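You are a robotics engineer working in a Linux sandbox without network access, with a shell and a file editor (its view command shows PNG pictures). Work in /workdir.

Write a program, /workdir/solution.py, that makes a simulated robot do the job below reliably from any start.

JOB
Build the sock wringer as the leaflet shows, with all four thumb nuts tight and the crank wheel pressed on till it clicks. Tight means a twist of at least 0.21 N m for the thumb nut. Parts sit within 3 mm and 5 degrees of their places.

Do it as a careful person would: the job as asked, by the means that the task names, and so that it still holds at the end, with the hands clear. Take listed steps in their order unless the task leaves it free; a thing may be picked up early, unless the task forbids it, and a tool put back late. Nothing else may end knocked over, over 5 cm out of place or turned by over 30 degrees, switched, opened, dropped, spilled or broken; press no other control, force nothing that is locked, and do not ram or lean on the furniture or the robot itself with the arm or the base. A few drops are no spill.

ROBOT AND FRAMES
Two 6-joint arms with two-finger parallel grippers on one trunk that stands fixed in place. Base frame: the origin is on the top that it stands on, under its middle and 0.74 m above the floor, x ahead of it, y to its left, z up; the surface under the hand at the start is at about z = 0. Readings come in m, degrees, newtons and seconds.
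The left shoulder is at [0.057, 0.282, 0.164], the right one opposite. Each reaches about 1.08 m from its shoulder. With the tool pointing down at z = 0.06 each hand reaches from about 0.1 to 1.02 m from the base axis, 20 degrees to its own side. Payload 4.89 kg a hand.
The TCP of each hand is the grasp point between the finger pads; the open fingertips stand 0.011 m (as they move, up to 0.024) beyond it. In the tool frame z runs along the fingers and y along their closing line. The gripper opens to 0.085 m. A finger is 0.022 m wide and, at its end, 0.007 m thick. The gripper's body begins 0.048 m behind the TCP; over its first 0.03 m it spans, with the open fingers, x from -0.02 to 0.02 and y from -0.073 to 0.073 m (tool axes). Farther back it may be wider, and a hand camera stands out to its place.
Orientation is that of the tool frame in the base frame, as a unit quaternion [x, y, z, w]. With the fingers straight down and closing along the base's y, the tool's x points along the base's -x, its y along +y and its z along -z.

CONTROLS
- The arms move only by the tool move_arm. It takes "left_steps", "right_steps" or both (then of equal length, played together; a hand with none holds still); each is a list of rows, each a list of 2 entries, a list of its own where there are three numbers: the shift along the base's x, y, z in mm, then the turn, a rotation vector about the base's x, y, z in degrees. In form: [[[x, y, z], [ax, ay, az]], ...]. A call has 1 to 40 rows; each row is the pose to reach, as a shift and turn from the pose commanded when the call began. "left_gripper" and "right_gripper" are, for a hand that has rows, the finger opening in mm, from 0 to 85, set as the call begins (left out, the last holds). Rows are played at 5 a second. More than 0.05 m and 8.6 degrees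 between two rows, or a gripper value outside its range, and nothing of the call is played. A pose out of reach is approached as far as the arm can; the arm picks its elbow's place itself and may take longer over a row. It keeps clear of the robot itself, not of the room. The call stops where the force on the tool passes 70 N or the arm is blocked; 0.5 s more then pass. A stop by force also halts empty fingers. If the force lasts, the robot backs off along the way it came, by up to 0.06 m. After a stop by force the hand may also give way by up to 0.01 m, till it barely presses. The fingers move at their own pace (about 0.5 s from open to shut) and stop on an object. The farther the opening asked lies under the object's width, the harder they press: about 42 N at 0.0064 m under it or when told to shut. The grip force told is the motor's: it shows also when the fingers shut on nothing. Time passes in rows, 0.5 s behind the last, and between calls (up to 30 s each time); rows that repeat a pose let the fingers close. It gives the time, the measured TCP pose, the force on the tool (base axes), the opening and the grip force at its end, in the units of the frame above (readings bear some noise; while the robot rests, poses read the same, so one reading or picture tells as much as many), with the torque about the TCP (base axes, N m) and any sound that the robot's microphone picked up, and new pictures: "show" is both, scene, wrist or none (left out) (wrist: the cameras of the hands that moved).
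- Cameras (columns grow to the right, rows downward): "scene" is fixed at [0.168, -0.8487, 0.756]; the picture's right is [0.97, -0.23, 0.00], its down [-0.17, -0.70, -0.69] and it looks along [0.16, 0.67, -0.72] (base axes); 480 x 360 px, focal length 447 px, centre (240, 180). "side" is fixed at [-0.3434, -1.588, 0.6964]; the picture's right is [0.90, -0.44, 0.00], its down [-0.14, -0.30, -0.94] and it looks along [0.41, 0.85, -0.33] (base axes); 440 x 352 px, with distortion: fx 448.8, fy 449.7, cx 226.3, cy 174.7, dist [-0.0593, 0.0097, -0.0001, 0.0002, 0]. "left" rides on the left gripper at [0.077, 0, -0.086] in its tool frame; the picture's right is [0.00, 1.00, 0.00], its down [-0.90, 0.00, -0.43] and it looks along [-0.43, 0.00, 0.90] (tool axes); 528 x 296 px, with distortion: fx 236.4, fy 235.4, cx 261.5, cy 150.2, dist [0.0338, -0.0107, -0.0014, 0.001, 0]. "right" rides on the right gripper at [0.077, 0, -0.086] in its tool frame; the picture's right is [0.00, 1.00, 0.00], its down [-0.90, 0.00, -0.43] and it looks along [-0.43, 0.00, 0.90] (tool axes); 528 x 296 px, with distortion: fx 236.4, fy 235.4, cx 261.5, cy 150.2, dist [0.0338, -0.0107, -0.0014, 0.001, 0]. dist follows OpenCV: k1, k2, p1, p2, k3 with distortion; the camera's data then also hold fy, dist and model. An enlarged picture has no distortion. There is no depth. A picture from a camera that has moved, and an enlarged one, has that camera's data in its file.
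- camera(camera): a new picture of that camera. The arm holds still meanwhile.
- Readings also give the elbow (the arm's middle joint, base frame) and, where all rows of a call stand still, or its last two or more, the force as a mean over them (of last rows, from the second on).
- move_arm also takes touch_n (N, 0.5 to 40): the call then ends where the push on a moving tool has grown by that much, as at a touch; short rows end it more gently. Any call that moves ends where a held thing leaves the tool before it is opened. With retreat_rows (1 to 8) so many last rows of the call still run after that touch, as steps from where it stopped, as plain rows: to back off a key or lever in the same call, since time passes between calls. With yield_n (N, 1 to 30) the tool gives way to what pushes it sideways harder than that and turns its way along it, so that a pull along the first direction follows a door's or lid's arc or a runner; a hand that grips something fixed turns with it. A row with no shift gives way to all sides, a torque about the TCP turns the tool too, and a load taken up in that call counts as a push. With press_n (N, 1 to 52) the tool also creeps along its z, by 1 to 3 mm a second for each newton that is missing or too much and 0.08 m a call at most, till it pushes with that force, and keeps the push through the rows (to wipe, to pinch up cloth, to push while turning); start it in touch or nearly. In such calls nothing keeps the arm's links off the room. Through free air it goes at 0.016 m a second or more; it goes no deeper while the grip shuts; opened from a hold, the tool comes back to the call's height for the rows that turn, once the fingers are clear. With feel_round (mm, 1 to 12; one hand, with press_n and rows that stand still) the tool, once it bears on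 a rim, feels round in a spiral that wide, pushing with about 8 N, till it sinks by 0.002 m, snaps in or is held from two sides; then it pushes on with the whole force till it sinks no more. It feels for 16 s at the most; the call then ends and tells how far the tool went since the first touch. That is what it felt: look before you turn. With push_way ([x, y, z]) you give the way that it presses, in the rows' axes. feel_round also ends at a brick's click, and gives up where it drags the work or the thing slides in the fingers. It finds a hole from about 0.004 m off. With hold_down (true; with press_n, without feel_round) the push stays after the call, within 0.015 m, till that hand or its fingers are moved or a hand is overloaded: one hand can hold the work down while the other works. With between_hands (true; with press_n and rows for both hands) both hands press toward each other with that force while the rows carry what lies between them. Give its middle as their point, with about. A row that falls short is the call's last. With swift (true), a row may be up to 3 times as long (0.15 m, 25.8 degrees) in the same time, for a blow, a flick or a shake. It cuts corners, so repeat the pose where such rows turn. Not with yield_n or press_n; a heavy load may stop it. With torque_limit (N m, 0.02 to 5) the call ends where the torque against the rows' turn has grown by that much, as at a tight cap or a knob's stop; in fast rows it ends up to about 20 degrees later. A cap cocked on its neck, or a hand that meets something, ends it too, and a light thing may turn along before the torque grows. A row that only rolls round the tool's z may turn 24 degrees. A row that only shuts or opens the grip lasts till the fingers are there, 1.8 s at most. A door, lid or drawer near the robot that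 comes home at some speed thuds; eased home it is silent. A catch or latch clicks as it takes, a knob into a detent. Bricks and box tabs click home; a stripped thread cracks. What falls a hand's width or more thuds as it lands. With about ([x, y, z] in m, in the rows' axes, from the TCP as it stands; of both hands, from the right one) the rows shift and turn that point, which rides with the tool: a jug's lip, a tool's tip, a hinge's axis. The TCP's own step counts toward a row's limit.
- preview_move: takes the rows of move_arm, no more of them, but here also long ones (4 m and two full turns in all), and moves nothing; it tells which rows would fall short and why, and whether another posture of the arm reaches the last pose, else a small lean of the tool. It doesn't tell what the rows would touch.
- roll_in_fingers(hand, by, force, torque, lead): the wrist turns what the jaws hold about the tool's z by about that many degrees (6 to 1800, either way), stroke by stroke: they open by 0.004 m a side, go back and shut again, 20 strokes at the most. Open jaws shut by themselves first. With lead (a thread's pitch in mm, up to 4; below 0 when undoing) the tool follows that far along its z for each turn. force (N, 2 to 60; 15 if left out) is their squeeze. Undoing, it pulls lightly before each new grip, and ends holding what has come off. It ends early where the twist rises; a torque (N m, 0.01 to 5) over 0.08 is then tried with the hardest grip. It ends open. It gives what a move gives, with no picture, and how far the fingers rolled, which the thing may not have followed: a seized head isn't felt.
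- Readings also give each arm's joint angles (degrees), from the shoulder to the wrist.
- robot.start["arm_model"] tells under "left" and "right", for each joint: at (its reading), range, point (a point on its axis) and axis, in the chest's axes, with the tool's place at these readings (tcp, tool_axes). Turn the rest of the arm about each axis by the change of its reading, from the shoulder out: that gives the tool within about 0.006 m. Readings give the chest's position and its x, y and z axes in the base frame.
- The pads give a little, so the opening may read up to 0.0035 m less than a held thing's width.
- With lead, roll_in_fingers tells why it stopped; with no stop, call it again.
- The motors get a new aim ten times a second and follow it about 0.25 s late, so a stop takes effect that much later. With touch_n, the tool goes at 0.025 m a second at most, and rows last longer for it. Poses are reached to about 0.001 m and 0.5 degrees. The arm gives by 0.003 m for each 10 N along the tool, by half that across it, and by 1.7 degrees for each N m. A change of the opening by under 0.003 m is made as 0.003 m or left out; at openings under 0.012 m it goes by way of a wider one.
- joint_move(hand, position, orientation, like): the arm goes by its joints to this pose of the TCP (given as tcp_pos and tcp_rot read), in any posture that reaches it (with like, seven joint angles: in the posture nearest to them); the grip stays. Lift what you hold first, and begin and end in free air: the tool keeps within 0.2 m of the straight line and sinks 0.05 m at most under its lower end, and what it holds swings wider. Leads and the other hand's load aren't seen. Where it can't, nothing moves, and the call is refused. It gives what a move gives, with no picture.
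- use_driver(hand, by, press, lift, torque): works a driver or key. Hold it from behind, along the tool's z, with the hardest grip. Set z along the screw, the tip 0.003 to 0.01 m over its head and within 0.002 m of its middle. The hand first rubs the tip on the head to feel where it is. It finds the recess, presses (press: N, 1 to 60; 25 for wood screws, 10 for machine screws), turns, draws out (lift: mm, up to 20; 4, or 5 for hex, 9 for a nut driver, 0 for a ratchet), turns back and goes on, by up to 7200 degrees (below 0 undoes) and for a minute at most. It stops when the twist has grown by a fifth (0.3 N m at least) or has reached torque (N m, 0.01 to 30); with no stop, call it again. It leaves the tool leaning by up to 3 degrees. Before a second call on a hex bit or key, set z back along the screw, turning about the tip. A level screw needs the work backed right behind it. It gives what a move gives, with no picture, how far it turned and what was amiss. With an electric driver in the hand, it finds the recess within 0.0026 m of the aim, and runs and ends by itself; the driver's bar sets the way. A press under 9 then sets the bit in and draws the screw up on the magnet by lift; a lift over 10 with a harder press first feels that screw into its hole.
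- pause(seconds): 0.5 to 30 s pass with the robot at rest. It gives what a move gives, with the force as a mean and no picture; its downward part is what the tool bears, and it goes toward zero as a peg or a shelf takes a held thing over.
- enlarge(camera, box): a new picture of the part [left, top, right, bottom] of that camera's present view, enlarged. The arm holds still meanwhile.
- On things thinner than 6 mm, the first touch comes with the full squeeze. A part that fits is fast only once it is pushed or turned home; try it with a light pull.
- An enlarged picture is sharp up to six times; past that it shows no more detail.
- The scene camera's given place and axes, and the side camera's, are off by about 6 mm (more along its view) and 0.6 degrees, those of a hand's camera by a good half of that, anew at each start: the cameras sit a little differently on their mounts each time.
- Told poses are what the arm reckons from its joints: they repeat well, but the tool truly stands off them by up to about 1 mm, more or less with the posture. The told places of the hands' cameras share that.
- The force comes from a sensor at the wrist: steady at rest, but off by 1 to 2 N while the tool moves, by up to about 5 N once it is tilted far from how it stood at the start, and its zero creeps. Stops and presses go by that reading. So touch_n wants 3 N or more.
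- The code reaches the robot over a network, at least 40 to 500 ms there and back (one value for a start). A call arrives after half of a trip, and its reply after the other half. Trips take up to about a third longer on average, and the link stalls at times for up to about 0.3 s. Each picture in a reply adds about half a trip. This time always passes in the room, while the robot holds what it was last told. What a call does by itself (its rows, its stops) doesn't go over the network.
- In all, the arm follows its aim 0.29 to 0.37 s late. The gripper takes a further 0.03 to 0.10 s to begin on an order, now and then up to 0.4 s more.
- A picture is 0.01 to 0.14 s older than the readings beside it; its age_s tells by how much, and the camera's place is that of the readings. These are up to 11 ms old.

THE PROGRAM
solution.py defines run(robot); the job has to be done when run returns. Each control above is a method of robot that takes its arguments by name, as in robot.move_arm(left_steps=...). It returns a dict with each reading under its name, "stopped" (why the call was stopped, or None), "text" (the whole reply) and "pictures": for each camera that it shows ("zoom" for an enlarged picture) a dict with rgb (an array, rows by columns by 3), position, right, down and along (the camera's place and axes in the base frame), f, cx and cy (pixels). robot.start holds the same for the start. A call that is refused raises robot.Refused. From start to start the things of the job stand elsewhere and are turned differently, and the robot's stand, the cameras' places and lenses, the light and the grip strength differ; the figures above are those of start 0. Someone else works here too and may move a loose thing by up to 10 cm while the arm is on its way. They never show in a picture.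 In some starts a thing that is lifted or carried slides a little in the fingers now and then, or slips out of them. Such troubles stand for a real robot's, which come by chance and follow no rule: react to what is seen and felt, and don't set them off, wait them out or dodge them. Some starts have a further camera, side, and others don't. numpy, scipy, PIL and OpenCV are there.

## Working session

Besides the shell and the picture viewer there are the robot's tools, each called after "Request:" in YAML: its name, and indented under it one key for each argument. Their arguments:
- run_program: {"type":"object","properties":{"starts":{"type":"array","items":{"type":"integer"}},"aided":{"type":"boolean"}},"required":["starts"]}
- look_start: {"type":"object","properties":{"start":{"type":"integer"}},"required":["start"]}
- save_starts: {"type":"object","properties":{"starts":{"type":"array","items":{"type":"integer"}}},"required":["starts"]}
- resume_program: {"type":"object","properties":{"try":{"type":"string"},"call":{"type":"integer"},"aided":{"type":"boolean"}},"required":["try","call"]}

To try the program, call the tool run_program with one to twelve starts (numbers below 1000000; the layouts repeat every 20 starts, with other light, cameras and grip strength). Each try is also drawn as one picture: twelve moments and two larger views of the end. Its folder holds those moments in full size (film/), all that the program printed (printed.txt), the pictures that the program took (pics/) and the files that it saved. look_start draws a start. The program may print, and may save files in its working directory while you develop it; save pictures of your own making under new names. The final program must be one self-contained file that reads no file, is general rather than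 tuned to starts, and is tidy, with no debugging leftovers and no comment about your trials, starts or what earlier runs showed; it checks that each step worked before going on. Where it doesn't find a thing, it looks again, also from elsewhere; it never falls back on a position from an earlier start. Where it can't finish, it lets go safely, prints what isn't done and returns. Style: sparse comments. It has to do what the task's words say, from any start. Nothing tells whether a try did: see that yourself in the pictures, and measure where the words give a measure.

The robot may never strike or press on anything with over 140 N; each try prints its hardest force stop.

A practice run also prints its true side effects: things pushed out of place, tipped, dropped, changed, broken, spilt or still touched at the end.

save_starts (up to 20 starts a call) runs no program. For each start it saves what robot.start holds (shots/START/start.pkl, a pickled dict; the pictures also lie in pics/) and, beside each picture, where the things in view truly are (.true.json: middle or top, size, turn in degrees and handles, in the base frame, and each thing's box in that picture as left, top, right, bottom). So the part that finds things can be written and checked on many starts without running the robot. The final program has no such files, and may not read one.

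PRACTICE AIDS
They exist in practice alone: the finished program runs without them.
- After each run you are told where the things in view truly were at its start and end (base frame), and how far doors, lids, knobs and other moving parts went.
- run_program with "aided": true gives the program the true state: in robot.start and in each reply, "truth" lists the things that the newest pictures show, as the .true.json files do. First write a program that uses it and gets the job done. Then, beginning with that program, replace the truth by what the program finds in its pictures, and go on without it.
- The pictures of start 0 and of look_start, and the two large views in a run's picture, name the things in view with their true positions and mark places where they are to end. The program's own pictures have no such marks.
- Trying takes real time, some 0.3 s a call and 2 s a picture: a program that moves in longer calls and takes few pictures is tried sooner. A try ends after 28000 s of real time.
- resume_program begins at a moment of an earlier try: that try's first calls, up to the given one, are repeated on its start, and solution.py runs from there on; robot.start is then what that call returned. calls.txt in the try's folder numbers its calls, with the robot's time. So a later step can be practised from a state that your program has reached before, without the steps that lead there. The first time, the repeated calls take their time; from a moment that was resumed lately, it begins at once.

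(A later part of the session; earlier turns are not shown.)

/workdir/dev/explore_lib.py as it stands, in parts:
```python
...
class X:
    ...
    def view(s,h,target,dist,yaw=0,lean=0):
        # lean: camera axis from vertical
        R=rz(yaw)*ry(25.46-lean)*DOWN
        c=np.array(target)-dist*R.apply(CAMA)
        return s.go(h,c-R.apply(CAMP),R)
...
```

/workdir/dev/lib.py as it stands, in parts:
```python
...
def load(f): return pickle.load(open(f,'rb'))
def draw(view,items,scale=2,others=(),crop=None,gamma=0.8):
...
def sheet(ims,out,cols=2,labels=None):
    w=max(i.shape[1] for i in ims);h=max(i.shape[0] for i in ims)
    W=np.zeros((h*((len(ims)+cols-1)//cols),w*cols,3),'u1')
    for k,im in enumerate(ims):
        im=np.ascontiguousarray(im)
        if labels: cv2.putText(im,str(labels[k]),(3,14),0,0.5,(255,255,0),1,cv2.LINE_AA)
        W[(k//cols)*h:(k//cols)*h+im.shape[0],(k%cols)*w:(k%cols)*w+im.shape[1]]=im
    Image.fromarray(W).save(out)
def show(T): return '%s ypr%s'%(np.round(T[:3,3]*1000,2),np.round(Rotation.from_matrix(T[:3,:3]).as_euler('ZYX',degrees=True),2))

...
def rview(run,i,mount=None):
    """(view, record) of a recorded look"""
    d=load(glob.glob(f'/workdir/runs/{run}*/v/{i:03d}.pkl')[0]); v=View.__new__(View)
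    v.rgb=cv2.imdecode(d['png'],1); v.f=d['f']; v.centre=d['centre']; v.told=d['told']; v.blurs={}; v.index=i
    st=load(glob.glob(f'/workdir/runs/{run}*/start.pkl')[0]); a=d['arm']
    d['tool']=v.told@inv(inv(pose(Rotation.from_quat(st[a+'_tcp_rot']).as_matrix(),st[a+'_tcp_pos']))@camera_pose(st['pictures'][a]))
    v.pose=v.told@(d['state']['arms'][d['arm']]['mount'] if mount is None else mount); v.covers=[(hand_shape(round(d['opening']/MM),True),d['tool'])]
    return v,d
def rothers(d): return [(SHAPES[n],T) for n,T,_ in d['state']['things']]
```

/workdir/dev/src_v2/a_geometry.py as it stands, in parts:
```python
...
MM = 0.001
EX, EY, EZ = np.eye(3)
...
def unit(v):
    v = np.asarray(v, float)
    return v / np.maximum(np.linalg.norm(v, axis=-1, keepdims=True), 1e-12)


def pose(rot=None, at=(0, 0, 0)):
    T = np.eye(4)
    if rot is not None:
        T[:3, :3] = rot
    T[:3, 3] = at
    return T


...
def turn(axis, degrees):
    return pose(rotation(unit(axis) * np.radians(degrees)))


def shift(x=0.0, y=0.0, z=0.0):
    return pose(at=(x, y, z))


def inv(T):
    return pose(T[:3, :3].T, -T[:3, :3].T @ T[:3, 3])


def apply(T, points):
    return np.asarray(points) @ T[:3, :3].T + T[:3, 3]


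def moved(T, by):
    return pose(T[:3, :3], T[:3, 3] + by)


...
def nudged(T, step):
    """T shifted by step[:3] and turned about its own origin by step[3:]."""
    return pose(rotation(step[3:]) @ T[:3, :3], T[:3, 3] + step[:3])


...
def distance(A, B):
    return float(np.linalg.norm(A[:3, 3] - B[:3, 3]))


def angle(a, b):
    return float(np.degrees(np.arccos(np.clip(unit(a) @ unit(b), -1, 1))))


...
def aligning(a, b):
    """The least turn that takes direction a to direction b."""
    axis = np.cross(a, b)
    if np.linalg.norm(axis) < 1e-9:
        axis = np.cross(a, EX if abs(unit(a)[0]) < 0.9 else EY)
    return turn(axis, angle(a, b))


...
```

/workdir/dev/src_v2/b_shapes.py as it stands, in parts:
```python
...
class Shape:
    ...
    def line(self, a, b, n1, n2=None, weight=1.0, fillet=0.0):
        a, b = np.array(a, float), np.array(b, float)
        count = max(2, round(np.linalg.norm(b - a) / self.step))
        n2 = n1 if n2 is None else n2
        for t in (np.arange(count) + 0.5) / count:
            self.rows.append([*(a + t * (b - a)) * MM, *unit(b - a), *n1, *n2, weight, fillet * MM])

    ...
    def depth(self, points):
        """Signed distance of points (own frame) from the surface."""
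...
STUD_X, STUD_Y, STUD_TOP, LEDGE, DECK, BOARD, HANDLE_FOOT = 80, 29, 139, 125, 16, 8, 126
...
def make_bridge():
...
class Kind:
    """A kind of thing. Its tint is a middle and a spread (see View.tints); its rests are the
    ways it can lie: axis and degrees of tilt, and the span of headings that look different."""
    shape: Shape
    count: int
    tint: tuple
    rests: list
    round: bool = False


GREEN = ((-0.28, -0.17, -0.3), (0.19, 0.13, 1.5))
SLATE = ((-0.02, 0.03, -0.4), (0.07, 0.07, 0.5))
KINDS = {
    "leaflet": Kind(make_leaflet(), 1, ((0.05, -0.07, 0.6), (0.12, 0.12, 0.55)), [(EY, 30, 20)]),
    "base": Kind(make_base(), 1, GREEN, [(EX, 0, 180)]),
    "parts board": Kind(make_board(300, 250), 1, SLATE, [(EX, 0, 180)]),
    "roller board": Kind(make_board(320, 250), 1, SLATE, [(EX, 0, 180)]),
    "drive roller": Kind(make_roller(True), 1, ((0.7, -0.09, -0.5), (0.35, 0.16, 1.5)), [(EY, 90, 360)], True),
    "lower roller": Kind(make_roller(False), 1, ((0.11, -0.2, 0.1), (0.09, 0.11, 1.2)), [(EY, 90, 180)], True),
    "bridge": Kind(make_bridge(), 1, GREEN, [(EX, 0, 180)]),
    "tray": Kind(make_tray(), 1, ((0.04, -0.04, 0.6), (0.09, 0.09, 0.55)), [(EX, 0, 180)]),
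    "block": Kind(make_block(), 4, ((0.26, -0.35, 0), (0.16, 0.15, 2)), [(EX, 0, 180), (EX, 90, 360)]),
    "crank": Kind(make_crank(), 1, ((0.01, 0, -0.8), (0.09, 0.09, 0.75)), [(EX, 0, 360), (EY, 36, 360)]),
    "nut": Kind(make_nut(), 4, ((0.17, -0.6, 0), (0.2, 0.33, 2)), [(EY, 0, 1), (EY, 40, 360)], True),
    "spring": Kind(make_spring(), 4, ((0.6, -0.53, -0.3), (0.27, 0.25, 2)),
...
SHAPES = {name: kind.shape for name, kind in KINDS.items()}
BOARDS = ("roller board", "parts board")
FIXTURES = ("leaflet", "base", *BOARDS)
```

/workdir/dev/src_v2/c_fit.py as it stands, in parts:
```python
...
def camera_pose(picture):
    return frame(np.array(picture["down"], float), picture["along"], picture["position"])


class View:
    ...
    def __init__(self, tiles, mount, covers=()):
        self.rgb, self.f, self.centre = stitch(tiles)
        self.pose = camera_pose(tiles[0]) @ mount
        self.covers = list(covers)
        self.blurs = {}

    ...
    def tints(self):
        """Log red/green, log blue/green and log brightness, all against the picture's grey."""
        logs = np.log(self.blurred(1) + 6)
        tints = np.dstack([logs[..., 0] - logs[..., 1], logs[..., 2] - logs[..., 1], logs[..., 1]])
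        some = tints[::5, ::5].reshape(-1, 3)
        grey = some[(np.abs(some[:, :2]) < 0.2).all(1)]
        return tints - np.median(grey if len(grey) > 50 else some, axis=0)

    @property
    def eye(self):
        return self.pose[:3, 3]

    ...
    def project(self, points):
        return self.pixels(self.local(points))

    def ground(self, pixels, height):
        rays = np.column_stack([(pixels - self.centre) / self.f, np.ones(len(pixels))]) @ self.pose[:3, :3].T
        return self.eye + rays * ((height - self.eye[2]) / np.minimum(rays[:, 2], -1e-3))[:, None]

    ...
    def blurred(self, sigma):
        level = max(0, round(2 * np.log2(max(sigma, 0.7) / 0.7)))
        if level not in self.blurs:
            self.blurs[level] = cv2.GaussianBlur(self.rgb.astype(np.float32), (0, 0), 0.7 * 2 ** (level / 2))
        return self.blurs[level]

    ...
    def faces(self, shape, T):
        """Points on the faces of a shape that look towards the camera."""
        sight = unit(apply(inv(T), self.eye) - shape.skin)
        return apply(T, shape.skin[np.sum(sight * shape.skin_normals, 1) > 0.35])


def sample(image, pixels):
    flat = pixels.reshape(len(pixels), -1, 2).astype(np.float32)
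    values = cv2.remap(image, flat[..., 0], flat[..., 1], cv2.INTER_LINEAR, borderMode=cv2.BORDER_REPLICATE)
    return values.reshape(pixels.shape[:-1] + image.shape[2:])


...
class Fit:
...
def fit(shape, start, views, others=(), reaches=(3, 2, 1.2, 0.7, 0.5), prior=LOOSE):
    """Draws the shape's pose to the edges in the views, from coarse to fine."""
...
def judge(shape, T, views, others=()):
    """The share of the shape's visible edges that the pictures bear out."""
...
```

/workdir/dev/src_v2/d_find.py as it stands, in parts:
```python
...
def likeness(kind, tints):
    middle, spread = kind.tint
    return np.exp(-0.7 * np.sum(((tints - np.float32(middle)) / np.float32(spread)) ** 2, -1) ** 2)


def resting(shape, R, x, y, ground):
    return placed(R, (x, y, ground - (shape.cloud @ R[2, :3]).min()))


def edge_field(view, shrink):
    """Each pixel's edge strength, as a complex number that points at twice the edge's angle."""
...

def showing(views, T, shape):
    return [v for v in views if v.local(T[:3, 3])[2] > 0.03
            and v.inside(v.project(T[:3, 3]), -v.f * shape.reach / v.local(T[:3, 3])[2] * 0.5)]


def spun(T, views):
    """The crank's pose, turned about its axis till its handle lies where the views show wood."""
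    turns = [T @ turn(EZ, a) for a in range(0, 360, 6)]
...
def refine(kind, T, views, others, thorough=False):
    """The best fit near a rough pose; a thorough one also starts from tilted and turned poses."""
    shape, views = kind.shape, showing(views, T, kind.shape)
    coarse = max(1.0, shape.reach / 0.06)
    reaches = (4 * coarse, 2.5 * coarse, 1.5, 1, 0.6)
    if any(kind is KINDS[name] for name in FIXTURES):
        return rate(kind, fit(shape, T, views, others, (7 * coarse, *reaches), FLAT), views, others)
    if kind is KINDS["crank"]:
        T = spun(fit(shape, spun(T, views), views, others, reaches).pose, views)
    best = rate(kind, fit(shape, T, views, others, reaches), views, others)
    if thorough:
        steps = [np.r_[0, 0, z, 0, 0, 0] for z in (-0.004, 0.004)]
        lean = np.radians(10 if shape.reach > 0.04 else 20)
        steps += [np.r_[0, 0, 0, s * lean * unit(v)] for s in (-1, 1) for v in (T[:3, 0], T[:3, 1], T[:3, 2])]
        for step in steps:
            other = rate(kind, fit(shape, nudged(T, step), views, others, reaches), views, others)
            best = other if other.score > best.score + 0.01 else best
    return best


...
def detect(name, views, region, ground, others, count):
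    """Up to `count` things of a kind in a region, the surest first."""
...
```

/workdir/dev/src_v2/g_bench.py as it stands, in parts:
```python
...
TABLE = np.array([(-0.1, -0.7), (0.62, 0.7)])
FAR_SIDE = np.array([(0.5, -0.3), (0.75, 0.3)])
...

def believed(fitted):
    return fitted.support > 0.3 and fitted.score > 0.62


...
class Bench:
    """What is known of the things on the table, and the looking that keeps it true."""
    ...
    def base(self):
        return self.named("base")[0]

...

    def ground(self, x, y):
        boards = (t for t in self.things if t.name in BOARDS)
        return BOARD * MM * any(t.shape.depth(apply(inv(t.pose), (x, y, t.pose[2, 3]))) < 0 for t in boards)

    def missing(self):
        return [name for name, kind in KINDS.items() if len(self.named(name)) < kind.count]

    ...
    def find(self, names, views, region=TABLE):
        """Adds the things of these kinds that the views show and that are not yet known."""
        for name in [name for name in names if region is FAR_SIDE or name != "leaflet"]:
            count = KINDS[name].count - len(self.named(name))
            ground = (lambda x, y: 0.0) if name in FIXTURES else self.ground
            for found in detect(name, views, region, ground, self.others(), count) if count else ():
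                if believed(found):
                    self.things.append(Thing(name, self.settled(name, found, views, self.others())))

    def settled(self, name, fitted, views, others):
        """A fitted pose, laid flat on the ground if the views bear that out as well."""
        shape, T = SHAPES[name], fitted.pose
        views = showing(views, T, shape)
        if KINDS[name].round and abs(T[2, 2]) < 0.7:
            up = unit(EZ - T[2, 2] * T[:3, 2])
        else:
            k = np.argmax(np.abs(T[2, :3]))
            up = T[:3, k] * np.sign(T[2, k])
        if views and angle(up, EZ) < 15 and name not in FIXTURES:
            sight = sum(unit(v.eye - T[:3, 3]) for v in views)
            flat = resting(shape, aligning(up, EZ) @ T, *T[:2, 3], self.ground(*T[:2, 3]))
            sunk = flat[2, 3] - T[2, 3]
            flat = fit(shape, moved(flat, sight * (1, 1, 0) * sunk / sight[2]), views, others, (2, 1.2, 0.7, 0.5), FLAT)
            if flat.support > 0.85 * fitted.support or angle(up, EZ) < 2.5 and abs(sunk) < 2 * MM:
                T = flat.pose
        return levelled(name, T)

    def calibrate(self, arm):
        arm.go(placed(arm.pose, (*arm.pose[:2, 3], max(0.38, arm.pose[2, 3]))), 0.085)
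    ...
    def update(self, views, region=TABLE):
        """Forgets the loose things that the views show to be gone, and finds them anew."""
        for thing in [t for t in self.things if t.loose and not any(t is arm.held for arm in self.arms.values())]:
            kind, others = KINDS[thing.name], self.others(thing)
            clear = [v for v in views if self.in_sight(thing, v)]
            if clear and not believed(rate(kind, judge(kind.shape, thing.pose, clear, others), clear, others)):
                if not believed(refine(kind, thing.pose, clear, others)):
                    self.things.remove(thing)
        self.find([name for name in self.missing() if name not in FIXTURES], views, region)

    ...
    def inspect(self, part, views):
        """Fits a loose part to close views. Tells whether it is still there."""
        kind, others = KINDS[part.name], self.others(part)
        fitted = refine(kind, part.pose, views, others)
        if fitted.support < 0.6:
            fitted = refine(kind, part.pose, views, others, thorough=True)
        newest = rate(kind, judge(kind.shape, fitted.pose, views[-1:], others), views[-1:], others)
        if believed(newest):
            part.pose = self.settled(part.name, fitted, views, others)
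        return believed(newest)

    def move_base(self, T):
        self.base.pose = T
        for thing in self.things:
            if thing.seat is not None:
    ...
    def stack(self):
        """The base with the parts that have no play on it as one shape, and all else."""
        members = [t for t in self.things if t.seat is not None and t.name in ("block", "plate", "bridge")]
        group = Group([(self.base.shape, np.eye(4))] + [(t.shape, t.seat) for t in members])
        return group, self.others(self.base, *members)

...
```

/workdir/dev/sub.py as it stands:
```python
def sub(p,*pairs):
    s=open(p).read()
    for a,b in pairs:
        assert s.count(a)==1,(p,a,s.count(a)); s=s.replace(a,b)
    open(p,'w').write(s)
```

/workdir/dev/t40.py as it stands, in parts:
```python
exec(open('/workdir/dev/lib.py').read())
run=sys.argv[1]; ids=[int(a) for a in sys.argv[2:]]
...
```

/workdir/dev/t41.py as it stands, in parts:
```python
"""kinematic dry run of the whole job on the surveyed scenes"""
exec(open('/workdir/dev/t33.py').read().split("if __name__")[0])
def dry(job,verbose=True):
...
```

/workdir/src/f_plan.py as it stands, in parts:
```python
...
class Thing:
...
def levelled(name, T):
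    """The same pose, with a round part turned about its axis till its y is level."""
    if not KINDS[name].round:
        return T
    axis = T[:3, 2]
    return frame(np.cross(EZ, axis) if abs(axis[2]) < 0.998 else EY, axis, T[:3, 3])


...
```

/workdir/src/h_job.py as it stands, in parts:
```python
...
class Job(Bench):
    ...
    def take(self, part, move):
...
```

```bash
cd /workdir && cat > /tmp/e2.py <<'E'
import sys; sys.path.insert(0,'/workdir/dev')
from sub import sub
sub('/workdir/src/c_fit.py',
('''        self.pose = camera_pose(tiles[0]) @ mount
''','''        self.pose, self.mount = camera_pose(tiles[0]) @ mount, mount
'''))
sub('/workdir/src/d_find.py',
('''def showing(views, T, shape):
    return [v for v in views if v.local(T[:3, 3])[2] > 0.03
            and v.inside(v.project(T[:3, 3]), -v.f * shape.reach / v.local(T[:3, 3])[2] * 0.5)]
''','''def showing(views, T, shape):
    """The views that show a thing. Two cameras never quite agree, so only the better placed one counts."""
    at = T[:3, 3]
    views = [v for v in views if v.local(at)[2] > 0.03 and v.inside(v.project(at), -0.5 * v.f * shape.reach / v.local(at)[2])]
    best = min(views, key=lambda v: angle(v.eye - at, EZ) + 60 * (not v.inside(v.project(at), 10)), default=None)
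    return [v for v in views if v.mount is best.mount]
'''),
('''    if thorough:
        steps = [np.r_[0, 0, z, 0, 0, 0] for z in (-0.004, 0.004)]
        lean = np.radians(10 if shape.reach > 0.04 else 20)
        steps += [np.r_[0, 0, 0, s * lean * unit(v)] for s in (-1, 1) for v in (T[:3, 0], T[:3, 1], T[:3, 2])]
        for step in steps:
            other = rate(kind, fit(shape, nudged(T, step), views, others, reaches), views, others)
            best = other if other.score > best.score + 0.01 else best
    return best
''','''    if thorough:
        lean = 10 if shape.reach > 0.04 else 20
        starts = [moved(T, z * EZ) for z in (-0.004, 0.004)] + [T @ turn(axis, s * lean) for s in (-1, 1) for axis in np.eye(3)]
        for start in starts + [None] * (kind.flip is not None):
            start = best.pose @ kind.flip if start is None else start
            other = rate(kind, fit(shape, start, views, others, reaches), views, others)
            best = other if other.score > best.score + 0.01 else best
    return best
'''),
)
open('/workdir/src/d_find.py','a').write('''

class Evidence:
    """What a view shows of a kind of thing at one grain, for rating many poses at once."""

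    def __init__(self, kind, view, middle, grain, others):
        self.view, self.shrink = view, min(1.0, np.linalg.norm(view.eye - middle) / view.f / grain)
        edges = edge_field(view, self.shrink)
        colours = likeness(kind, cv2.resize(view.tints, edges.shape[::-1], interpolation=cv2.INTER_AREA))
        self.edges, self.colours = np.pad(edges, 1), np.pad(colours, 1)
        depths = np.full(self.colours.shape, np.inf)
        for shape, T in others:
            local = view.local(apply(T, shape.cloud))
            np.minimum.at(depths.ravel(), self.index(local), local[:, 2])
        self.depths = ndimage.minimum_filter(depths, 2 + (grain < 3 * MM))
        self.depths[[0, -1]] = self.depths[:, [0, -1]] = 0

    def index(self, local):
        height, width = self.colours.shape
        pixels = ((self.view.pixels(local) + 0.5) * self.shrink + 1).astype(int)
        return np.clip(pixels[..., 1], 0, height - 1) * width + np.clip(pixels[..., 0], 0, width - 1)

    def read(self, image, local, unseen):
        """The image at points of the camera's frame; `unseen` where a known thing is in front."""
        index = self.index(local)
        return np.where(local[..., 2] < self.depths.take(index), image.take(index), unseen)

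    def rate(self, shape, R, at):
        rows, lines, skin = (np.arange(len(a))[::len(a) // n + 1] for a, n in ((shape.rows, 50), (shape.outlines, 12), (shape.skin, 24)))
        density = len(shape.outlines) / max(len(lines), 1) * len(rows) / len(shape.rows)
        rows, lines, skin = shape.rows[rows], shape.outlines[lines], shape.skin[skin]
        sight = unit(np.einsum("nji,nj->ni", R, self.view.eye - at))
        aside = lines[:, 3:4] * unit(np.cross(EZ, sight))[:, None]
        own = np.concatenate([np.broadcast_to(rows[:, :3], (len(R), len(rows), 3)), lines[:, :3] + aside, lines[:, :3] - aside], 1)
        seen = np.maximum(sight @ rows[:, 6:9].T, sight @ rows[:, 9:12].T) > 0.06
        weights = np.hstack([seen * rows[:, 12], density * np.linalg.norm(sight[:, :2], axis=1)[:, None] * np.tile(lines[:, 5], 2)])
        to_camera, origin = R.swapaxes(1, 2) @ self.view.pose[:3, :3], self.view.local(at)[:, None]
        local = own @ to_camera + origin
        run = np.vstack([rows[:, 3:6], np.tile(EZ, (2 * len(lines), 1))]) @ to_camera
        run = (run[..., :2] - local[..., :2] * run[..., 2:] / local[..., 2:]) @ (1, 1j)
        agreement = -(self.read(self.edges, local, 0) * run.conj() ** 2).real / np.maximum(np.abs(run), 0.3) ** 2
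        return (weights * agreement).sum(1) / weights.sum(1) + 0.6 * self.read(self.colours, 0.8 * skin @ to_camera + origin, 0.2).mean(1)


def buried(shape, R, at, others):
    """For many poses, the share of a thing that would lie inside the table or other things."""
    core = 0.75 * shape.cloud[::len(shape.cloud) // 14] @ R.swapaxes(1, 2) + at[:, None]
    inside = core[..., 2] < 0
    for other, U in others:
        near = other.depth(apply(inv(U), at)) < shape.reach
        inside[near] |= other.depth(apply(inv(U), core[near])) < -2 * MM
    return inside.mean(1)


def locate(kind, views, box, others):
    """The best fit of a thing that may lie anyhow within a box: many random poses, each bettered by small trials."""
    shape, random = kind.shape, np.random.default_rng(0)
    coarse, middle = np.clip(shape.reach / 10, 2.5 * MM, 6 * MM), np.mean(box, 0)
    levels = [[Evidence(kind, view, middle, grain, others) for view in views] for grain in (coarse, coarse / 2)]

    def rating(level, R, at):
        return np.mean([evidence.rate(shape, R, at) for evidence in level], 0) - buried(shape, R, at, others)

    at = random.uniform(*box, (400000, 3))
    colours = np.array([e.read(e.colours, e.view.local(at), np.nan) for e in levels[0]])
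    odds = (np.nansum(colours, 0) / (np.isfinite(colours).sum(0) + 0.3)) ** 4 + 1e-9
    at = at[random.choice(len(at), 40000, p=odds / odds.sum())]
    turns = Rotation.from_rotvec(np.outer(random.uniform(0, 2 * np.pi, len(at)), EZ))
    rests = np.array([turn(axis, degrees)[:3, :3] for axis, degrees, _ in kind.rests])
    R = turns.as_matrix() @ rests[random.integers(len(rests), size=len(at))]
    R[::2] = Rotation.from_quat(random.normal(size=(len(at) // 2, 4))).as_matrix()
    scores = np.concatenate([rating(levels[0], *part) for part in zip(np.split(R, 8), np.split(at, 8))])
    radii = np.array([np.linalg.norm(np.delete(shape.cloud, k, 1), axis=1).max() for k in range(3)])
    for level, count, step in ((levels[0], 240, coarse), (levels[1], 50, coarse / 2)):
        order = np.argsort(-scores)
        cells = np.column_stack([at[order] // (3 * step), np.abs(R[order, 2]) // 0.4])
        keep = order[np.sort(np.unique(cells, axis=0, return_index=True)[1])[:count]]
        R, at, each = R[keep], at[keep], np.arange(len(keep))
        for spread in step * np.geomspace(1.2, 0.3, 12):
            trials = random.normal(size=(len(keep), 12, 6)) * spread * (np.arange(12) > 0)[:, None]
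            turns = Rotation.from_rotvec(trials[..., 3:].reshape(-1, 3) / radii).as_matrix()
            R, at = np.repeat(R, 12, 0) @ turns, np.repeat(at, 12, 0) + trials[..., :3].reshape(-1, 3)
            scores = rating(level, R, at)
            best = 12 * each + scores.reshape(-1, 12).argmax(1)
            R, at, scores = R[best], at[best], scores[best]
    fits = sorted((refine(kind, pose(R[i], at[i]), views, others) for i in np.argsort(-scores)[:10]), key=lambda f: -f.score)
    fits = [refine(kind, f.pose, views, others, thorough=True) for f in fits[:3]]
    clear = [f for f in fits if buried(shape, f.pose[None, :3, :3], f.pose[None, :3, 3], others)[0] < 0.2]
    return max(clear, key=lambda f: f.score, default=Fit(np.eye(4)))
''')
sub('/workdir/src/b_shapes.py',
('''    ways it can lie: axis and degrees of tilt, and the span of headings that look different."""''',
'''    ways it can lie: axis and degrees of tilt, and the span of headings that look different.
    Its flip turns it over into a pose that is easily mistaken for it."""'''),
('''    round: bool = False
''','''    round: bool = False
    flip: np.ndarray = None
'''),
('''GREEN = ((''','''OVER = turn(EX, 180)
GREEN = (('''),
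('''[(EY, 90, 360)], True),
    "lower''','''[(EY, 90, 360)], True, OVER),
    "lower'''),
('''"bridge": Kind(make_bridge(), 1, GREEN, [(EX, 0, 180)]),''','''"bridge": Kind(make_bridge(), 1, GREEN, [(EX, 0, 180)], False, OVER),'''),
('''[(EX, 0, 180), (EX, 90, 360)]),''','''[(EX, 0, 180), (EX, 90, 360)], False, OVER),'''),
('''[(EX, 0, 360), (EY, 36, 360)]),''','''[(EX, 0, 360), (EY, 36, 360)], False, OVER),'''),
('''[(EY, 0, 1), (EY, 40, 360)], True),''','''
                [(EY, 0, 1), (EY, 40, 360), (EY, 180, 1)], True, shift(z=5 * MM) @ OVER),'''),
)
sub('/workdir/dev/lib.py',
('''v.pose=v.told@(d['state']['arms'][d['arm']]['mount'] if mount is None else mount);''','''v.pose=v.told@(d['state']['arms'][d['arm']]['mount'] if mount is None else mount); v.mount=sys.intern(d['arm']);'''))
E
python3 /tmp/e2.py; sed -i 's/(0.2, 0.33, 2)), $/(0.2, 0.33, 2)),/' src/b_shapes.py
cat > dev/t42.py <<'E'
"""t42.py RUN kind ids... : general search over the wringer"""
exec(open('/workdir/dev/lib.py').read())
run,name=sys.argv[1:3]; V=[rview(run,int(a)) for a in sys.argv[3:]]; views=[v for v,_ in V]; d=V[-1][1]
O=rothers(d); base=[T for n,T,_ in d['state']['things'] if n=='base'][0]
c=apply(base,SHAPES['base'].cloud); box=np.array([c.min(0)-(0.03,0.03,0),c.max(0)+0.03])
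t=time.time(); f=locate(KINDS[name],views,box,O); print('%.1fs'%(time.time()-t),f.support,f.colour,f.count,show(f.pose))
ims=[]
for v in views:
    im=draw(v,[(SHAPES[name],f.pose)],1,O); p=v.project(base[:3,3]+(0,0,0.06)).astype(int); ims.append(im[max(0,p[1]-200):p[1]+200,max(0,p[0]-330):p[0]+330])
sheet(ims,'/workdir/pics/a.png',2)
E
python3 dev/t42.py 029_start22 block 25 26; python3 dev/t42.py 029_start22 block 35;  python3 dev/t42.py 029_start22 block 25 26
```

```text
1.6s 0.8756470219034558 0.6161739826202393 150 [391.59  15.01 151.25] ypr[  4.62 -12.41  -4.11]
1.1s 0.5863025142221846 0.9173460006713867 36 [376.83  -3.31  79.84] ypr[-92.15 -79.97  92.68]
1.7s 0.8756470219034558 0.6161739826202393 150 [391.59  15.01 151.25] ypr[  4.62 -12.41  -4.11]
```

View /workdir/pics/a.png

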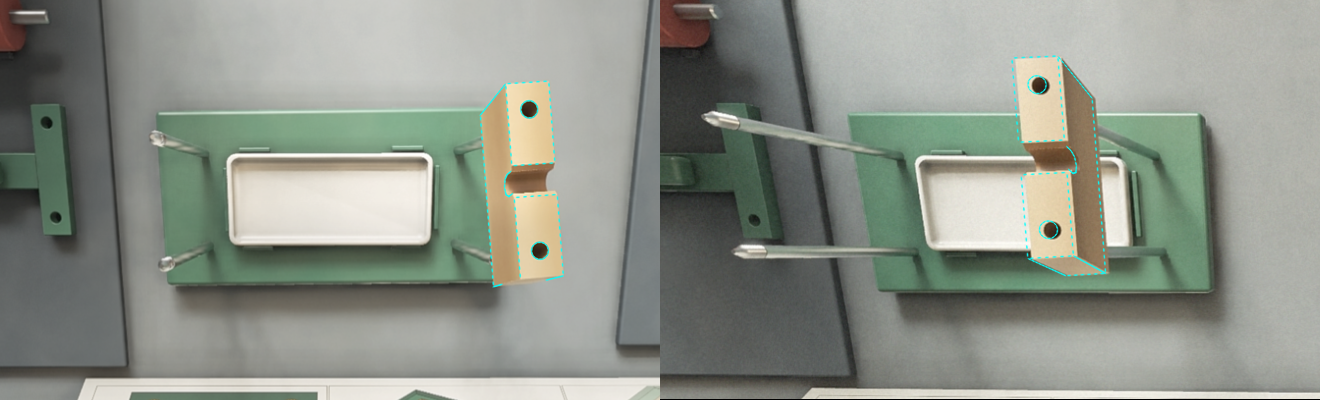

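```bash
cd /workdir && cat > dev/t43.py <<'E'
"""leave one out: general search in a large box on the survey views"""
exec(open('/workdir/dev/lib.py').read())
for run in sys.argv[1:]:
    V=[rview(run,i)[0] for i in (4,5,6,7)]; d=rview(run,8)[1]; O=rothers(d); line=[]
    for (n,T,_),o in zip(d['state']['things'],O):
        if n in FIXTURES: continue
        views=V[:2] if T[1,3]<-0.1 else V[2:]
        if len([v for v in views if v.inside(v.project(T[:3,3]),10)])<2: continue
        box=T[:3,3]*(1,1,0)+np.array([(-0.09,-0.15,0),(0.09,0.12,0.17)])
        t=time.time(); f=locate(KINDS[n],views,box,[x for x in O if x is not o])
        ok=distance(f.pose,T)<0.006
        line.append('%s %s%.2f/%.2f n%d %.0fs'%(n,'' if ok else 'WRONG(%.0f) '%(distance(f.pose,T)*1000),f.support,f.colour,f.count,time.time()-t))
    print(run,' | '.join(line),flush=True)
E
(python3 dev/t43.py 029_start22 029_start38 021_start1 021_start3 > /tmp/o1.txt 2>&1 & python3 dev/t43.py 029_start31 029_start35 021_start8 021_start13 > /tmp/o2.txt 2>&1; wait); cat /tmp/o1.txt /tmp/o2.txt
```

```text
029_start22 drive roller 0.74/0.96 n280 2s | bridge 0.85/0.94 n388 3s | tray 0.89/0.81 n159 2s | crank 0.76/0.84 n176 2s | spring 0.83/0.91 n112 2s | spring 0.87/0.53 n94 2s | spring 0.85/0.41 n108 2s | plate 0.85/0.87 n182 2s | plate 0.85/0.92 n195 2s
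029_start38 drive roller 0.64/0.97 n269 2s | bridge 0.68/0.95 n390 2s | tray WRONG(8) 0.88/0.73 n100 2s | spring 0.86/0.76 n134 2s | spring 0.63/0.59 n138 2s | spring 0.88/0.13 n114 2s | spring 0.90/0.14 n112 2s | plate 0.92/0.95 n196 2s | plate 0.93/0.90 n193 2s
021_start1 drive roller 0.77/0.97 n280 2s | bridge 0.82/0.95 n390 2s | tray 0.90/0.78 n213 2s | crank 0.80/0.81 n211 2s | nut 0.87/0.62 n149 2s | spring 0.68/0.61 n138 2s | spring 0.81/0.54 n142 2s | spring 0.89/0.09 n113 2s | spring 0.92/0.08 n113 2s | plate 0.94/0.90 n193 2s | plate 0.90/0.89 n215 2s
021_start3 drive roller 0.77/0.98 n278 2s | bridge 0.77/0.95 n390 2s | tray 0.91/0.83 n157 2s | crank 0.81/0.81 n218 2s | nut 0.70/0.94 n162 2s | spring 0.88/0.91 n102 2s | spring 0.60/0.98 n140 2s | plate 0.82/0.95 n192 2s | plate 0.84/0.95 n195 2s
029_start31 drive roller 0.62/0.96 n268 3s | bridge 0.57/0.94 n520 3s | tray WRONG(7) 0.88/0.80 n113 2s | block 0.73/0.96 n261 2s | crank 0.56/0.86 n209 2s | spring 0.90/0.64 n94 2s | spring 0.72/0.41 n142 2s | plate 0.87/0.92 n191 2s
029_start35 drive roller 0.71/0.98 n279 2s | bridge 0.77/0.96 n390 2s | tray 0.88/0.84 n212 2s | crank 0.70/0.81 n212 2s | nut 0.80/0.94 n150 2s | spring 0.63/0.53 n138 2s | spring 0.88/0.07 n106 2s | spring 0.86/0.10 n111 2s | plate WRONG(135) 0.51/0.79 n121 2s
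021_start8 bridge 0.84/0.96 n391 2s | tray 0.93/0.87 n154 2s | crank 0.81/0.88 n195 2s | spring 0.86/0.95 n111 2s | plate 0.78/0.95 n190 2s | plate 0.82/0.95 n200 2s
021_start13 drive roller 0.80/0.97 n277 2s | bridge 0.85/0.95 n390 3s | tray 0.88/0.86 n214 2s | crank 0.86/0.83 n172 2s | spring 0.62/0.90 n140 2s | spring 0.86/0.72 n101 2s | spring 0.87/0.69 n105 2s | plate 0.81/0.95 n216 2s
```

```bash
cd /workdir && cat > dev/t44.py <<'E'
exec(open('/workdir/dev/lib.py').read())
ims=[]
for run in ['029_start22','029_start38','021_start1','021_start3','029_start31','029_start35','021_start8','021_start13']:
    V=[rview(run,i)[0] for i in (6,7)]; d=rview(run,8)[1]; O=rothers(d)
    for (n,T,_),o in zip(d['state']['things'],O):
        if n!='spring': continue
        others=[x for x in O if x is not o]
        f=locate(KINDS[n],V,T[:3,3]+np.array([[-0.015],[0.015]]),others)
        for v in V:
            p=v.project(f.pose[:3,3])
            if not v.inside(p,20): continue
            px=v.project(v.faces(SHAPES[n],f.pose))[None]; t=np.median(sample(v.tints,px)[0],0); c=np.median(sample(v.blurred(1),px)[0],0)
            g=judge(SHAPES[n],f.pose,[v],others)
            if likeness(KINDS[n],t)<0.5 or g.support<0.7:
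                print(run,v.index,'tilt %.0f sup %.2f'%(angle(f.pose[:3,2],EZ),g.support),t.round(2),c.round(),likeness(KINDS[n],t).round(2))
                im=draw(v,[(SHAPES[n],f.pose)],4,O); q=(p*4).astype(int); ims.append(im[q[1]-80:q[1]+80,q[0]-80:q[0]+80])
sheet(ims,'/workdir/pics/a.png',9)
E
python3 dev/t44.py
```

```text
029_start22 6 tilt 1 sup 0.93 [ 0.33 -0.52  0.31] [249. 177.  97.] 0.45
029_start22 6 tilt 1 sup 0.88 [ 0.31 -0.5   0.34] [251. 183. 102.] 0.34
029_start22 7 tilt 1 sup 0.83 [ 0.35 -0.61  0.1 ] [234. 165.  83.] 0.48
029_start38 6 tilt 89 sup 0.61 [ 0.36 -0.56  0.  ] [240. 161.  83.] 0.63
029_start38 7 tilt 89 sup 0.64 [ 0.37 -0.53 -0.02] [234. 157.  81.] 0.68
029_start38 6 tilt 0 sup 0.88 [ 0.25 -0.37  0.16] [250. 189. 121.] 0.04
029_start38 7 tilt 0 sup 0.87 [ 0.29 -0.46  0.1 ] [244. 179. 104.] 0.23
029_start38 6 tilt 2 sup 0.86 [ 0.24 -0.33  0.17] [251. 192. 127.] 0.01
029_start38 7 tilt 2 sup 0.93 [ 0.29 -0.48  0.1 ] [244. 178. 103.] 0.26
021_start1 6 tilt 91 sup 0.67 [ 0.37 -0.5  -0.01] [245. 162.  91.] 0.65
021_start1 7 tilt 91 sup 0.70 [ 0.4  -0.44 -0.17] [227. 145.  77.] 0.73
021_start1 7 tilt 89 sup 0.79 [ 0.32 -0.53 -0.  ] [246. 172.  94.] 0.43
021_start1 6 tilt 180 sup 0.87 [ 0.13 -0.31  0.26] [254. 215. 149.] 0.0
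021_start1 7 tilt 180 sup 0.92 [ 0.28 -0.46  0.04] [246. 180. 107.] 0.19
021_start1 6 tilt 1 sup 0.92 [ 0.11 -0.26  0.28] [254. 220. 161.] 0.0
021_start1 7 tilt 1 sup 0.93 [ 0.27 -0.46  0.04] [246. 181. 108.] 0.16
021_start3 6 tilt 90 sup 0.62 [ 0.54 -0.47  0.03] [195. 105.  57.] 0.99
021_start3 7 tilt 90 sup 0.58 [ 0.53 -0.51  0.06] [199. 112.  62.] 0.99
021_start3 6 tilt 87 sup 0.67 [ 0.48 -0.34 -0.39] [119.  66.  40.] 0.68
029_start31 6 tilt 89 sup 0.80 [ 0.43 -0.3  -0.74] [93. 59. 39.] 0.32
029_start31 7 tilt 89 sup 0.64 [ 0.33 -0.46  0.09] [236. 163.  91.] 0.41
029_start35 7 tilt 2 sup 0.82 [ 0.28 -0.5   0.01] [254. 178.  96.] 0.25
029_start35 6 tilt 2 sup 0.92 [ 0.2  -0.46  0.16] [254. 194. 107.] 0.02
029_start35 7 tilt 2 sup 0.85 [ 0.25 -0.56  0.05] [253. 184.  94.] 0.12
029_start35 6 tilt 2 sup 0.85 [ 0.18 -0.42  0.19] [254. 198. 114.] 0.01
029_start35 7 tilt 2 sup 0.86 [ 0.27 -0.55  0.03] [253. 181.  92.] 0.18
021_start13 6 tilt 89 sup 0.61 [ 0.49 -0.52 -0.06] [210. 124.  66.] 0.98
021_start13 7 tilt 89 sup 0.63 [ 0.47 -0.52 -0.01] [225. 135.  73.] 0.96
```

View /workdir/pics/a.png

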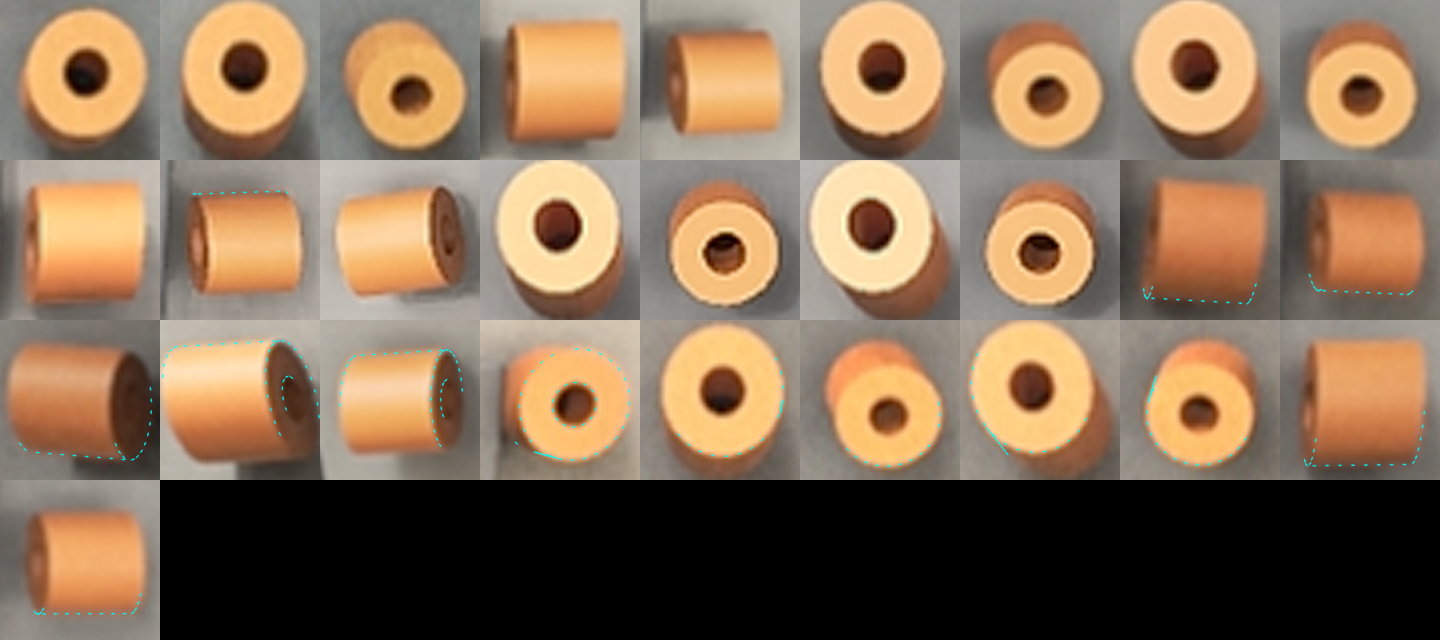

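```bash
cd /workdir && cat > /tmp/e3.py <<'E'
import sys; sys.path.insert(0,'/workdir/dev')
from sub import sub
sub('/workdir/src/c_fit.py',
('''        """Log red/green, log blue/green and log brightness, all against the picture's grey."""
''','''        """Log red/green, log blue/green and log brightness against the picture's grey, and how far glare may pale them."""
'''),
('''        return tints - np.median(grey if len(grey) > 50 else some, axis=0)
''','''        glare = np.clip((self.blurred(1).max(-1) - 212) / 55, 0, 0.55)
        return np.dstack([tints - np.median(grey if len(grey) > 50 else some, axis=0), glare])
'''))
sub('/workdir/src/d_find.py',
('''    middle, spread = kind.tint
    return np.exp(-0.7 * np.sum(((tints - np.float32(middle)) / np.float32(spread)) ** 2, -1) ** 2)
''','''    middle, spread = np.float32(kind.tint)
    hue, off = middle * np.float32((1, 1, 0)), tints[..., :3] - middle
    pale = np.clip(-(off @ hue) / (hue @ hue + 0.01), 0, tints[..., 3])[..., None] * hue
    return np.exp(-0.7 * np.sum(((off + pale) / (spread - np.abs(pale) / 3)) ** 2, -1) ** 2)
'''))
sub('/workdir/src/g_bench.py',
('''def believed(fitted):
    return fitted.support > 0.3 and fitted.score > 0.62
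''','''def believed(fitted, name):
    if name in FIXTURES:
        return fitted.support > 0.3 and fitted.score > 0.62
    return fitted.support > 0.42 and fitted.score > 0.8
'''),
('''    def ground(self, x, y):
        boards = (t for t in self.things if t.name in BOARDS)
        return BOARD * MM * any(t.shape.depth(apply(inv(t.pose), (x, y, t.pose[2, 3]))) < 0 for t in boards)
''','''    def ground(self, x, y, inset=0.0):
        spots = np.stack([x, y, 0 * x], -1)
        within = [(np.abs(apply(inv(t.pose), spots)) < t.shape.high - inset)[..., :2].all(-1) for t in self.things if t.name in BOARDS]
        return BOARD * MM * np.any(within, 0)
'''),
('''                if believed(found):
                    self.things.append(Thing(name, self.settled(name, found, views, self.others())))

    def settled(self, name, fitted, views, others):
        """A fitted pose, laid flat on the ground if the views bear that out as well."""
        shape, T = SHAPES[name], fitted.pose
        views = showing(views, T, shape)
''','''                if believed(found, name):
                    self.things.append(Thing(name, self.settled(name, found, views, self.others())))

    def find_anyhow(self, views, box):
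        """Adds the missing parts that lie within a box, at whatever height and slant."""
        for name in [name for name in self.missing() if name not in FIXTURES]:
            found = locate(KINDS[name], views, box, self.others())
            if believed(found, name) and found.support > 0.55:
                self.things.append(Thing(name, self.settled(name, found, views, self.others())))

    def settled(self, name, fitted, views, others):
        """A fitted pose, kept above the ground, and laid flat on it if the views bear that out as well."""
        shape, T = SHAPES[name], fitted.pose
        views = showing(views, T, shape)
        if name in FIXTURES or not views:
            return T
        sight = sum(unit(v.eye - T[:3, 3]) for v in views)
'''),
('''        if views and angle(up, EZ) < 15 and name not in FIXTURES:
            sight = sum(unit(v.eye - T[:3, 3]) for v in views)
            flat = resting(shape, aligning(up, EZ) @ T, *T[:2, 3], self.ground(*T[:2, 3]))
            sunk = flat[2, 3] - T[2, 3]
''','''        flat = resting(shape, aligning(up, EZ) @ T, *T[:2, 3], self.ground(*T[:2, 3]))
        sunk = flat[2, 3] - T[2, 3]
        if angle(up, EZ) < 15 and sunk > -0.012:
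'''),
('''                T = flat.pose
        return levelled(name, T)
''','''                T = flat.pose
        x, y, z = apply(T, shape.cloud).T
        return levelled(name, moved(T, sight / sight[2] * max(0.0, (self.ground(x, y, 0.004) - z).max())))
'''),
('''            if clear and not believed(rate(kind, judge(kind.shape, thing.pose, clear, others), clear, others)):
                if not believed(refine(kind, thing.pose, clear, others)):
                    self.things.remove(thing)
''','''            if clear and not believed(rate(kind, judge(kind.shape, thing.pose, clear, others), clear, others), thing.name):
                if not believed(refine(kind, thing.pose, clear, others), thing.name):
                    self.things.remove(thing)
'''),
('''        fitted = refine(kind, part.pose, views, others)
        if fitted.support < 0.6:
            fitted = refine(kind, part.pose, views, others, thorough=True)
        newest = rate(kind, judge(kind.shape, fitted.pose, views[-1:], others), views[-1:], others)
        if believed(newest):
            part.pose = self.settled(part.name, fitted, views, others)
        return believed(newest)
''','''        fitted = refine(kind, part.pose, views, others, thorough=True)
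        if fitted.support < 0.7:
            box = part.pose[:3, 3] + np.array([[-0.025], [0.025]])
            fitted = max(fitted, locate(kind, views, box, others), key=lambda f: f.score)
        there = believed(rate(kind, judge(kind.shape, fitted.pose, views[-1:], others), views[-1:], others), part.name)
        if there:
            part.pose = self.settled(part.name, fitted, views, others)
        return there
'''),
)
sub('/workdir/src/f_plan.py',
('''    if not KINDS[name].round:
        return T
''','''    if not KINDS[name].round:
        return T @ OVER if name == "tray" and T[2, 2] < 0 else T
'''))
E
python3 /tmp/e3.py
cat > dev/t45.py <<'E'
"""the survey's detection on recorded views"""
exec(open('/workdir/dev/lib.py').read())
for run in sys.argv[1:]:
    V=[rview(run,i)[0] for i in (3,4,5,6,7)]; B=Bench.__new__(Bench); B.things=[]; line=[]; t0=time.time()
    for name,kind in KINDS.items():
        vs=V[:1] if name=='leaflet' else V[1:]
        F=detect(name,vs,FAR_SIDE if name=='leaflet' else TABLE,(lambda x,y:0.) if name in FIXTURES else B.ground,B.others(),kind.count)
        for f in F:
            if believed(f,name): B.things.append(Thing(name,B.settled(name,f,vs,B.others())))
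        line.append(name[:6]+':'+','.join('%s%d/%d'%('' if believed(f,name) else '!!',f.support*100,f.colour*100) for f in F))
    print(run,'%.0fs'%(time.time()-t0),' '.join(line),'MISSING',B.missing(),flush=True)
    pickle.dump([(t.name,t.pose) for t in B.things],open(f'data/scene_{run}.pkl','wb'))
    sheet([cv2.resize(draw(v,B.others(),1,B.others()),None,fx=.5,fy=.5,interpolation=cv2.INTER_AREA) for v in V[1:]],f'pics/d{run}.png',2)
E
(python3 dev/t45.py 029_start22 029_start38 021_start1 021_start3 > /tmp/o1.txt 2>&1 & python3 dev/t45.py 029_start31 029_start35 021_start8 021_start13 > /tmp/o2.txt 2>&1; wait); cat /tmp/o1.txt /tmp/o2.txt
```

```text
029_start22 65s leafle:57/67 base:63/90 parts :54/46 roller:52/60 drive :62/95 lower :84/96 bridge:83/93 tray:84/76 block:91/93,86/95,81/99,84/93 crank:75/83 nut:84/97,86/89,81/94,82/91 spring:91/81,83/90,86/59,84/56 plate:83/91,84/87 MISSING []
029_start38 67s leafle:57/63 base:62/67 parts :71/78 roller:46/54 drive :62/97 lower :87/80 bridge:63/95 tray:83/75 block:92/96,93/95,88/95,84/89 crank:!!31/95 nut:86/99,83/99,83/99,80/84 spring:88/80,87/79,85/80,61/73 plate:92/94,92/91 MISSING ['crank']
021_start1 71s leafle:56/61 base:66/88 parts :70/80 roller:47/46 drive :74/97 lower :85/87 bridge:76/94 tray:83/81 block:93/94,92/95,90/96,86/92 crank:80/81 nut:84/99,87/92,87/86,74/92 spring:91/54,89/57,72/81,68/75 plate:93/91,89/91 MISSING []
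021_start3 64s leafle:60/78 base:56/91 parts :51/41 roller:52/72 drive :75/97 lower :85/79 bridge:74/94 tray:73/83 block:92/96,87/96,86/96,80/97 crank:81/80 nut:77/98,77/89,74/88,69/93 spring:87/95,80/95,70/96,59/98 plate:81/94,78/94 MISSING []
029_start31 68s leafle:32/75 base:47/92 parts :48/36 roller:58/77 drive :61/96 lower :84/75 bridge:58/90 tray:62/81 block:91/87,81/83,73/96,57/95 crank:61/84 nut:81/98,80/99,79/99,78/96 spring:88/87,89/78,87/77,57/76 plate:91/96,86/92 MISSING []
029_start35 68s leafle:52/66 base:50/90 parts :50/82 roller:50/48 drive :69/98 lower :80/83 bridge:74/95 tray:85/83 block:90/86,82/82,83/78,71/77 crank:70/80 nut:87/98,86/95,79/92,81/86 spring:68/55,67/30,!!57/20,!!31/60 plate:82/84,69/62 MISSING ['spring']
021_start8 68s leafle:66/74 base:67/94 parts :46/50 roller:44/77 drive :80/97 lower :89/95 bridge:81/95 tray:88/87 block:86/98,86/94,86/94,81/94 crank:80/87 nut:81/98,78/99,77/99,77/95 spring:89/97,85/95,77/96,84/76 plate:80/95,65/95 MISSING []
021_start13 65s leafle:64/72 base:65/89 parts :66/76 roller:48/47 drive :79/97 lower :85/79 bridge:81/95 tray:78/88 block:91/92,87/93,84/93,83/92 crank:86/83 nut:87/99,87/99,82/99,81/99 spring:90/89,85/93,81/94,60/97 plate:92/96,79/94 MISSING []
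```

```bash
cd /workdir && python3 - <<'E'
exec(open('/workdir/dev/lib.py').read())
a=np.array(Image.open('pics/d029_start35.png')); print(a.shape)
ims=[rview('029_start38',4)[0].rgb,rview('029_start31',3)[0].rgb]
v=rview('029_start35',7)[0]; O=[(SHAPES[n],T) for n,T in load('data/scene_029_start35.pkl')]
for n,T in load('data/scene_029_start35.pkl'):
    if n in('spring','plate','nut','block'): print(n,show(T))
ims=[ims[0][:, :720],draw(v,O,1,O)[200:,400:1120],cv2.resize(ims[1],None,fx=720/ims[1].shape[1],fy=720/ims[1].shape[1]),draw(rview('029_start35',6)[0],O,1,O)[:,300:1020]]
sheet(ims,'pics/a.png',2)
E
```

```text
(556, 1458, 3)
block [451.65 268.01  26.5 ] ypr[-87.9   0.   -0. ]
block [475.67  42.2   26.5 ] ypr[60.15  0.   -0.  ]
block [491.47 163.99  26.5 ] ypr[44.96  0.    0.  ]
block [269.75 290.81  24.8 ] ypr[-86.93  -9.29  -0.54]
nut [224.35 124.8   15.5 ] ypr[-0. -0. -0.]
nut [224.31 184.92  15.5 ] ypr[ 0. -0.  0.]
nut [390.51  64.07  15.5 ] ypr[0. 0. 0.]
nut [ 64.75 250.19   7.5 ] ypr[ 0. -0. -0.]
spring [204.49 291.9   11.28] ypr[-111.68   28.93   -0.  ]
spring [307.61 125.82  16.  ] ypr[-0.  0. -0.]
plate [405.82 134.93  13.  ] ypr[-65.62  -0.    -0.  ]
plate [346.51  94.83  13.  ] ypr[-89.97  -0.    -0.  ]
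```

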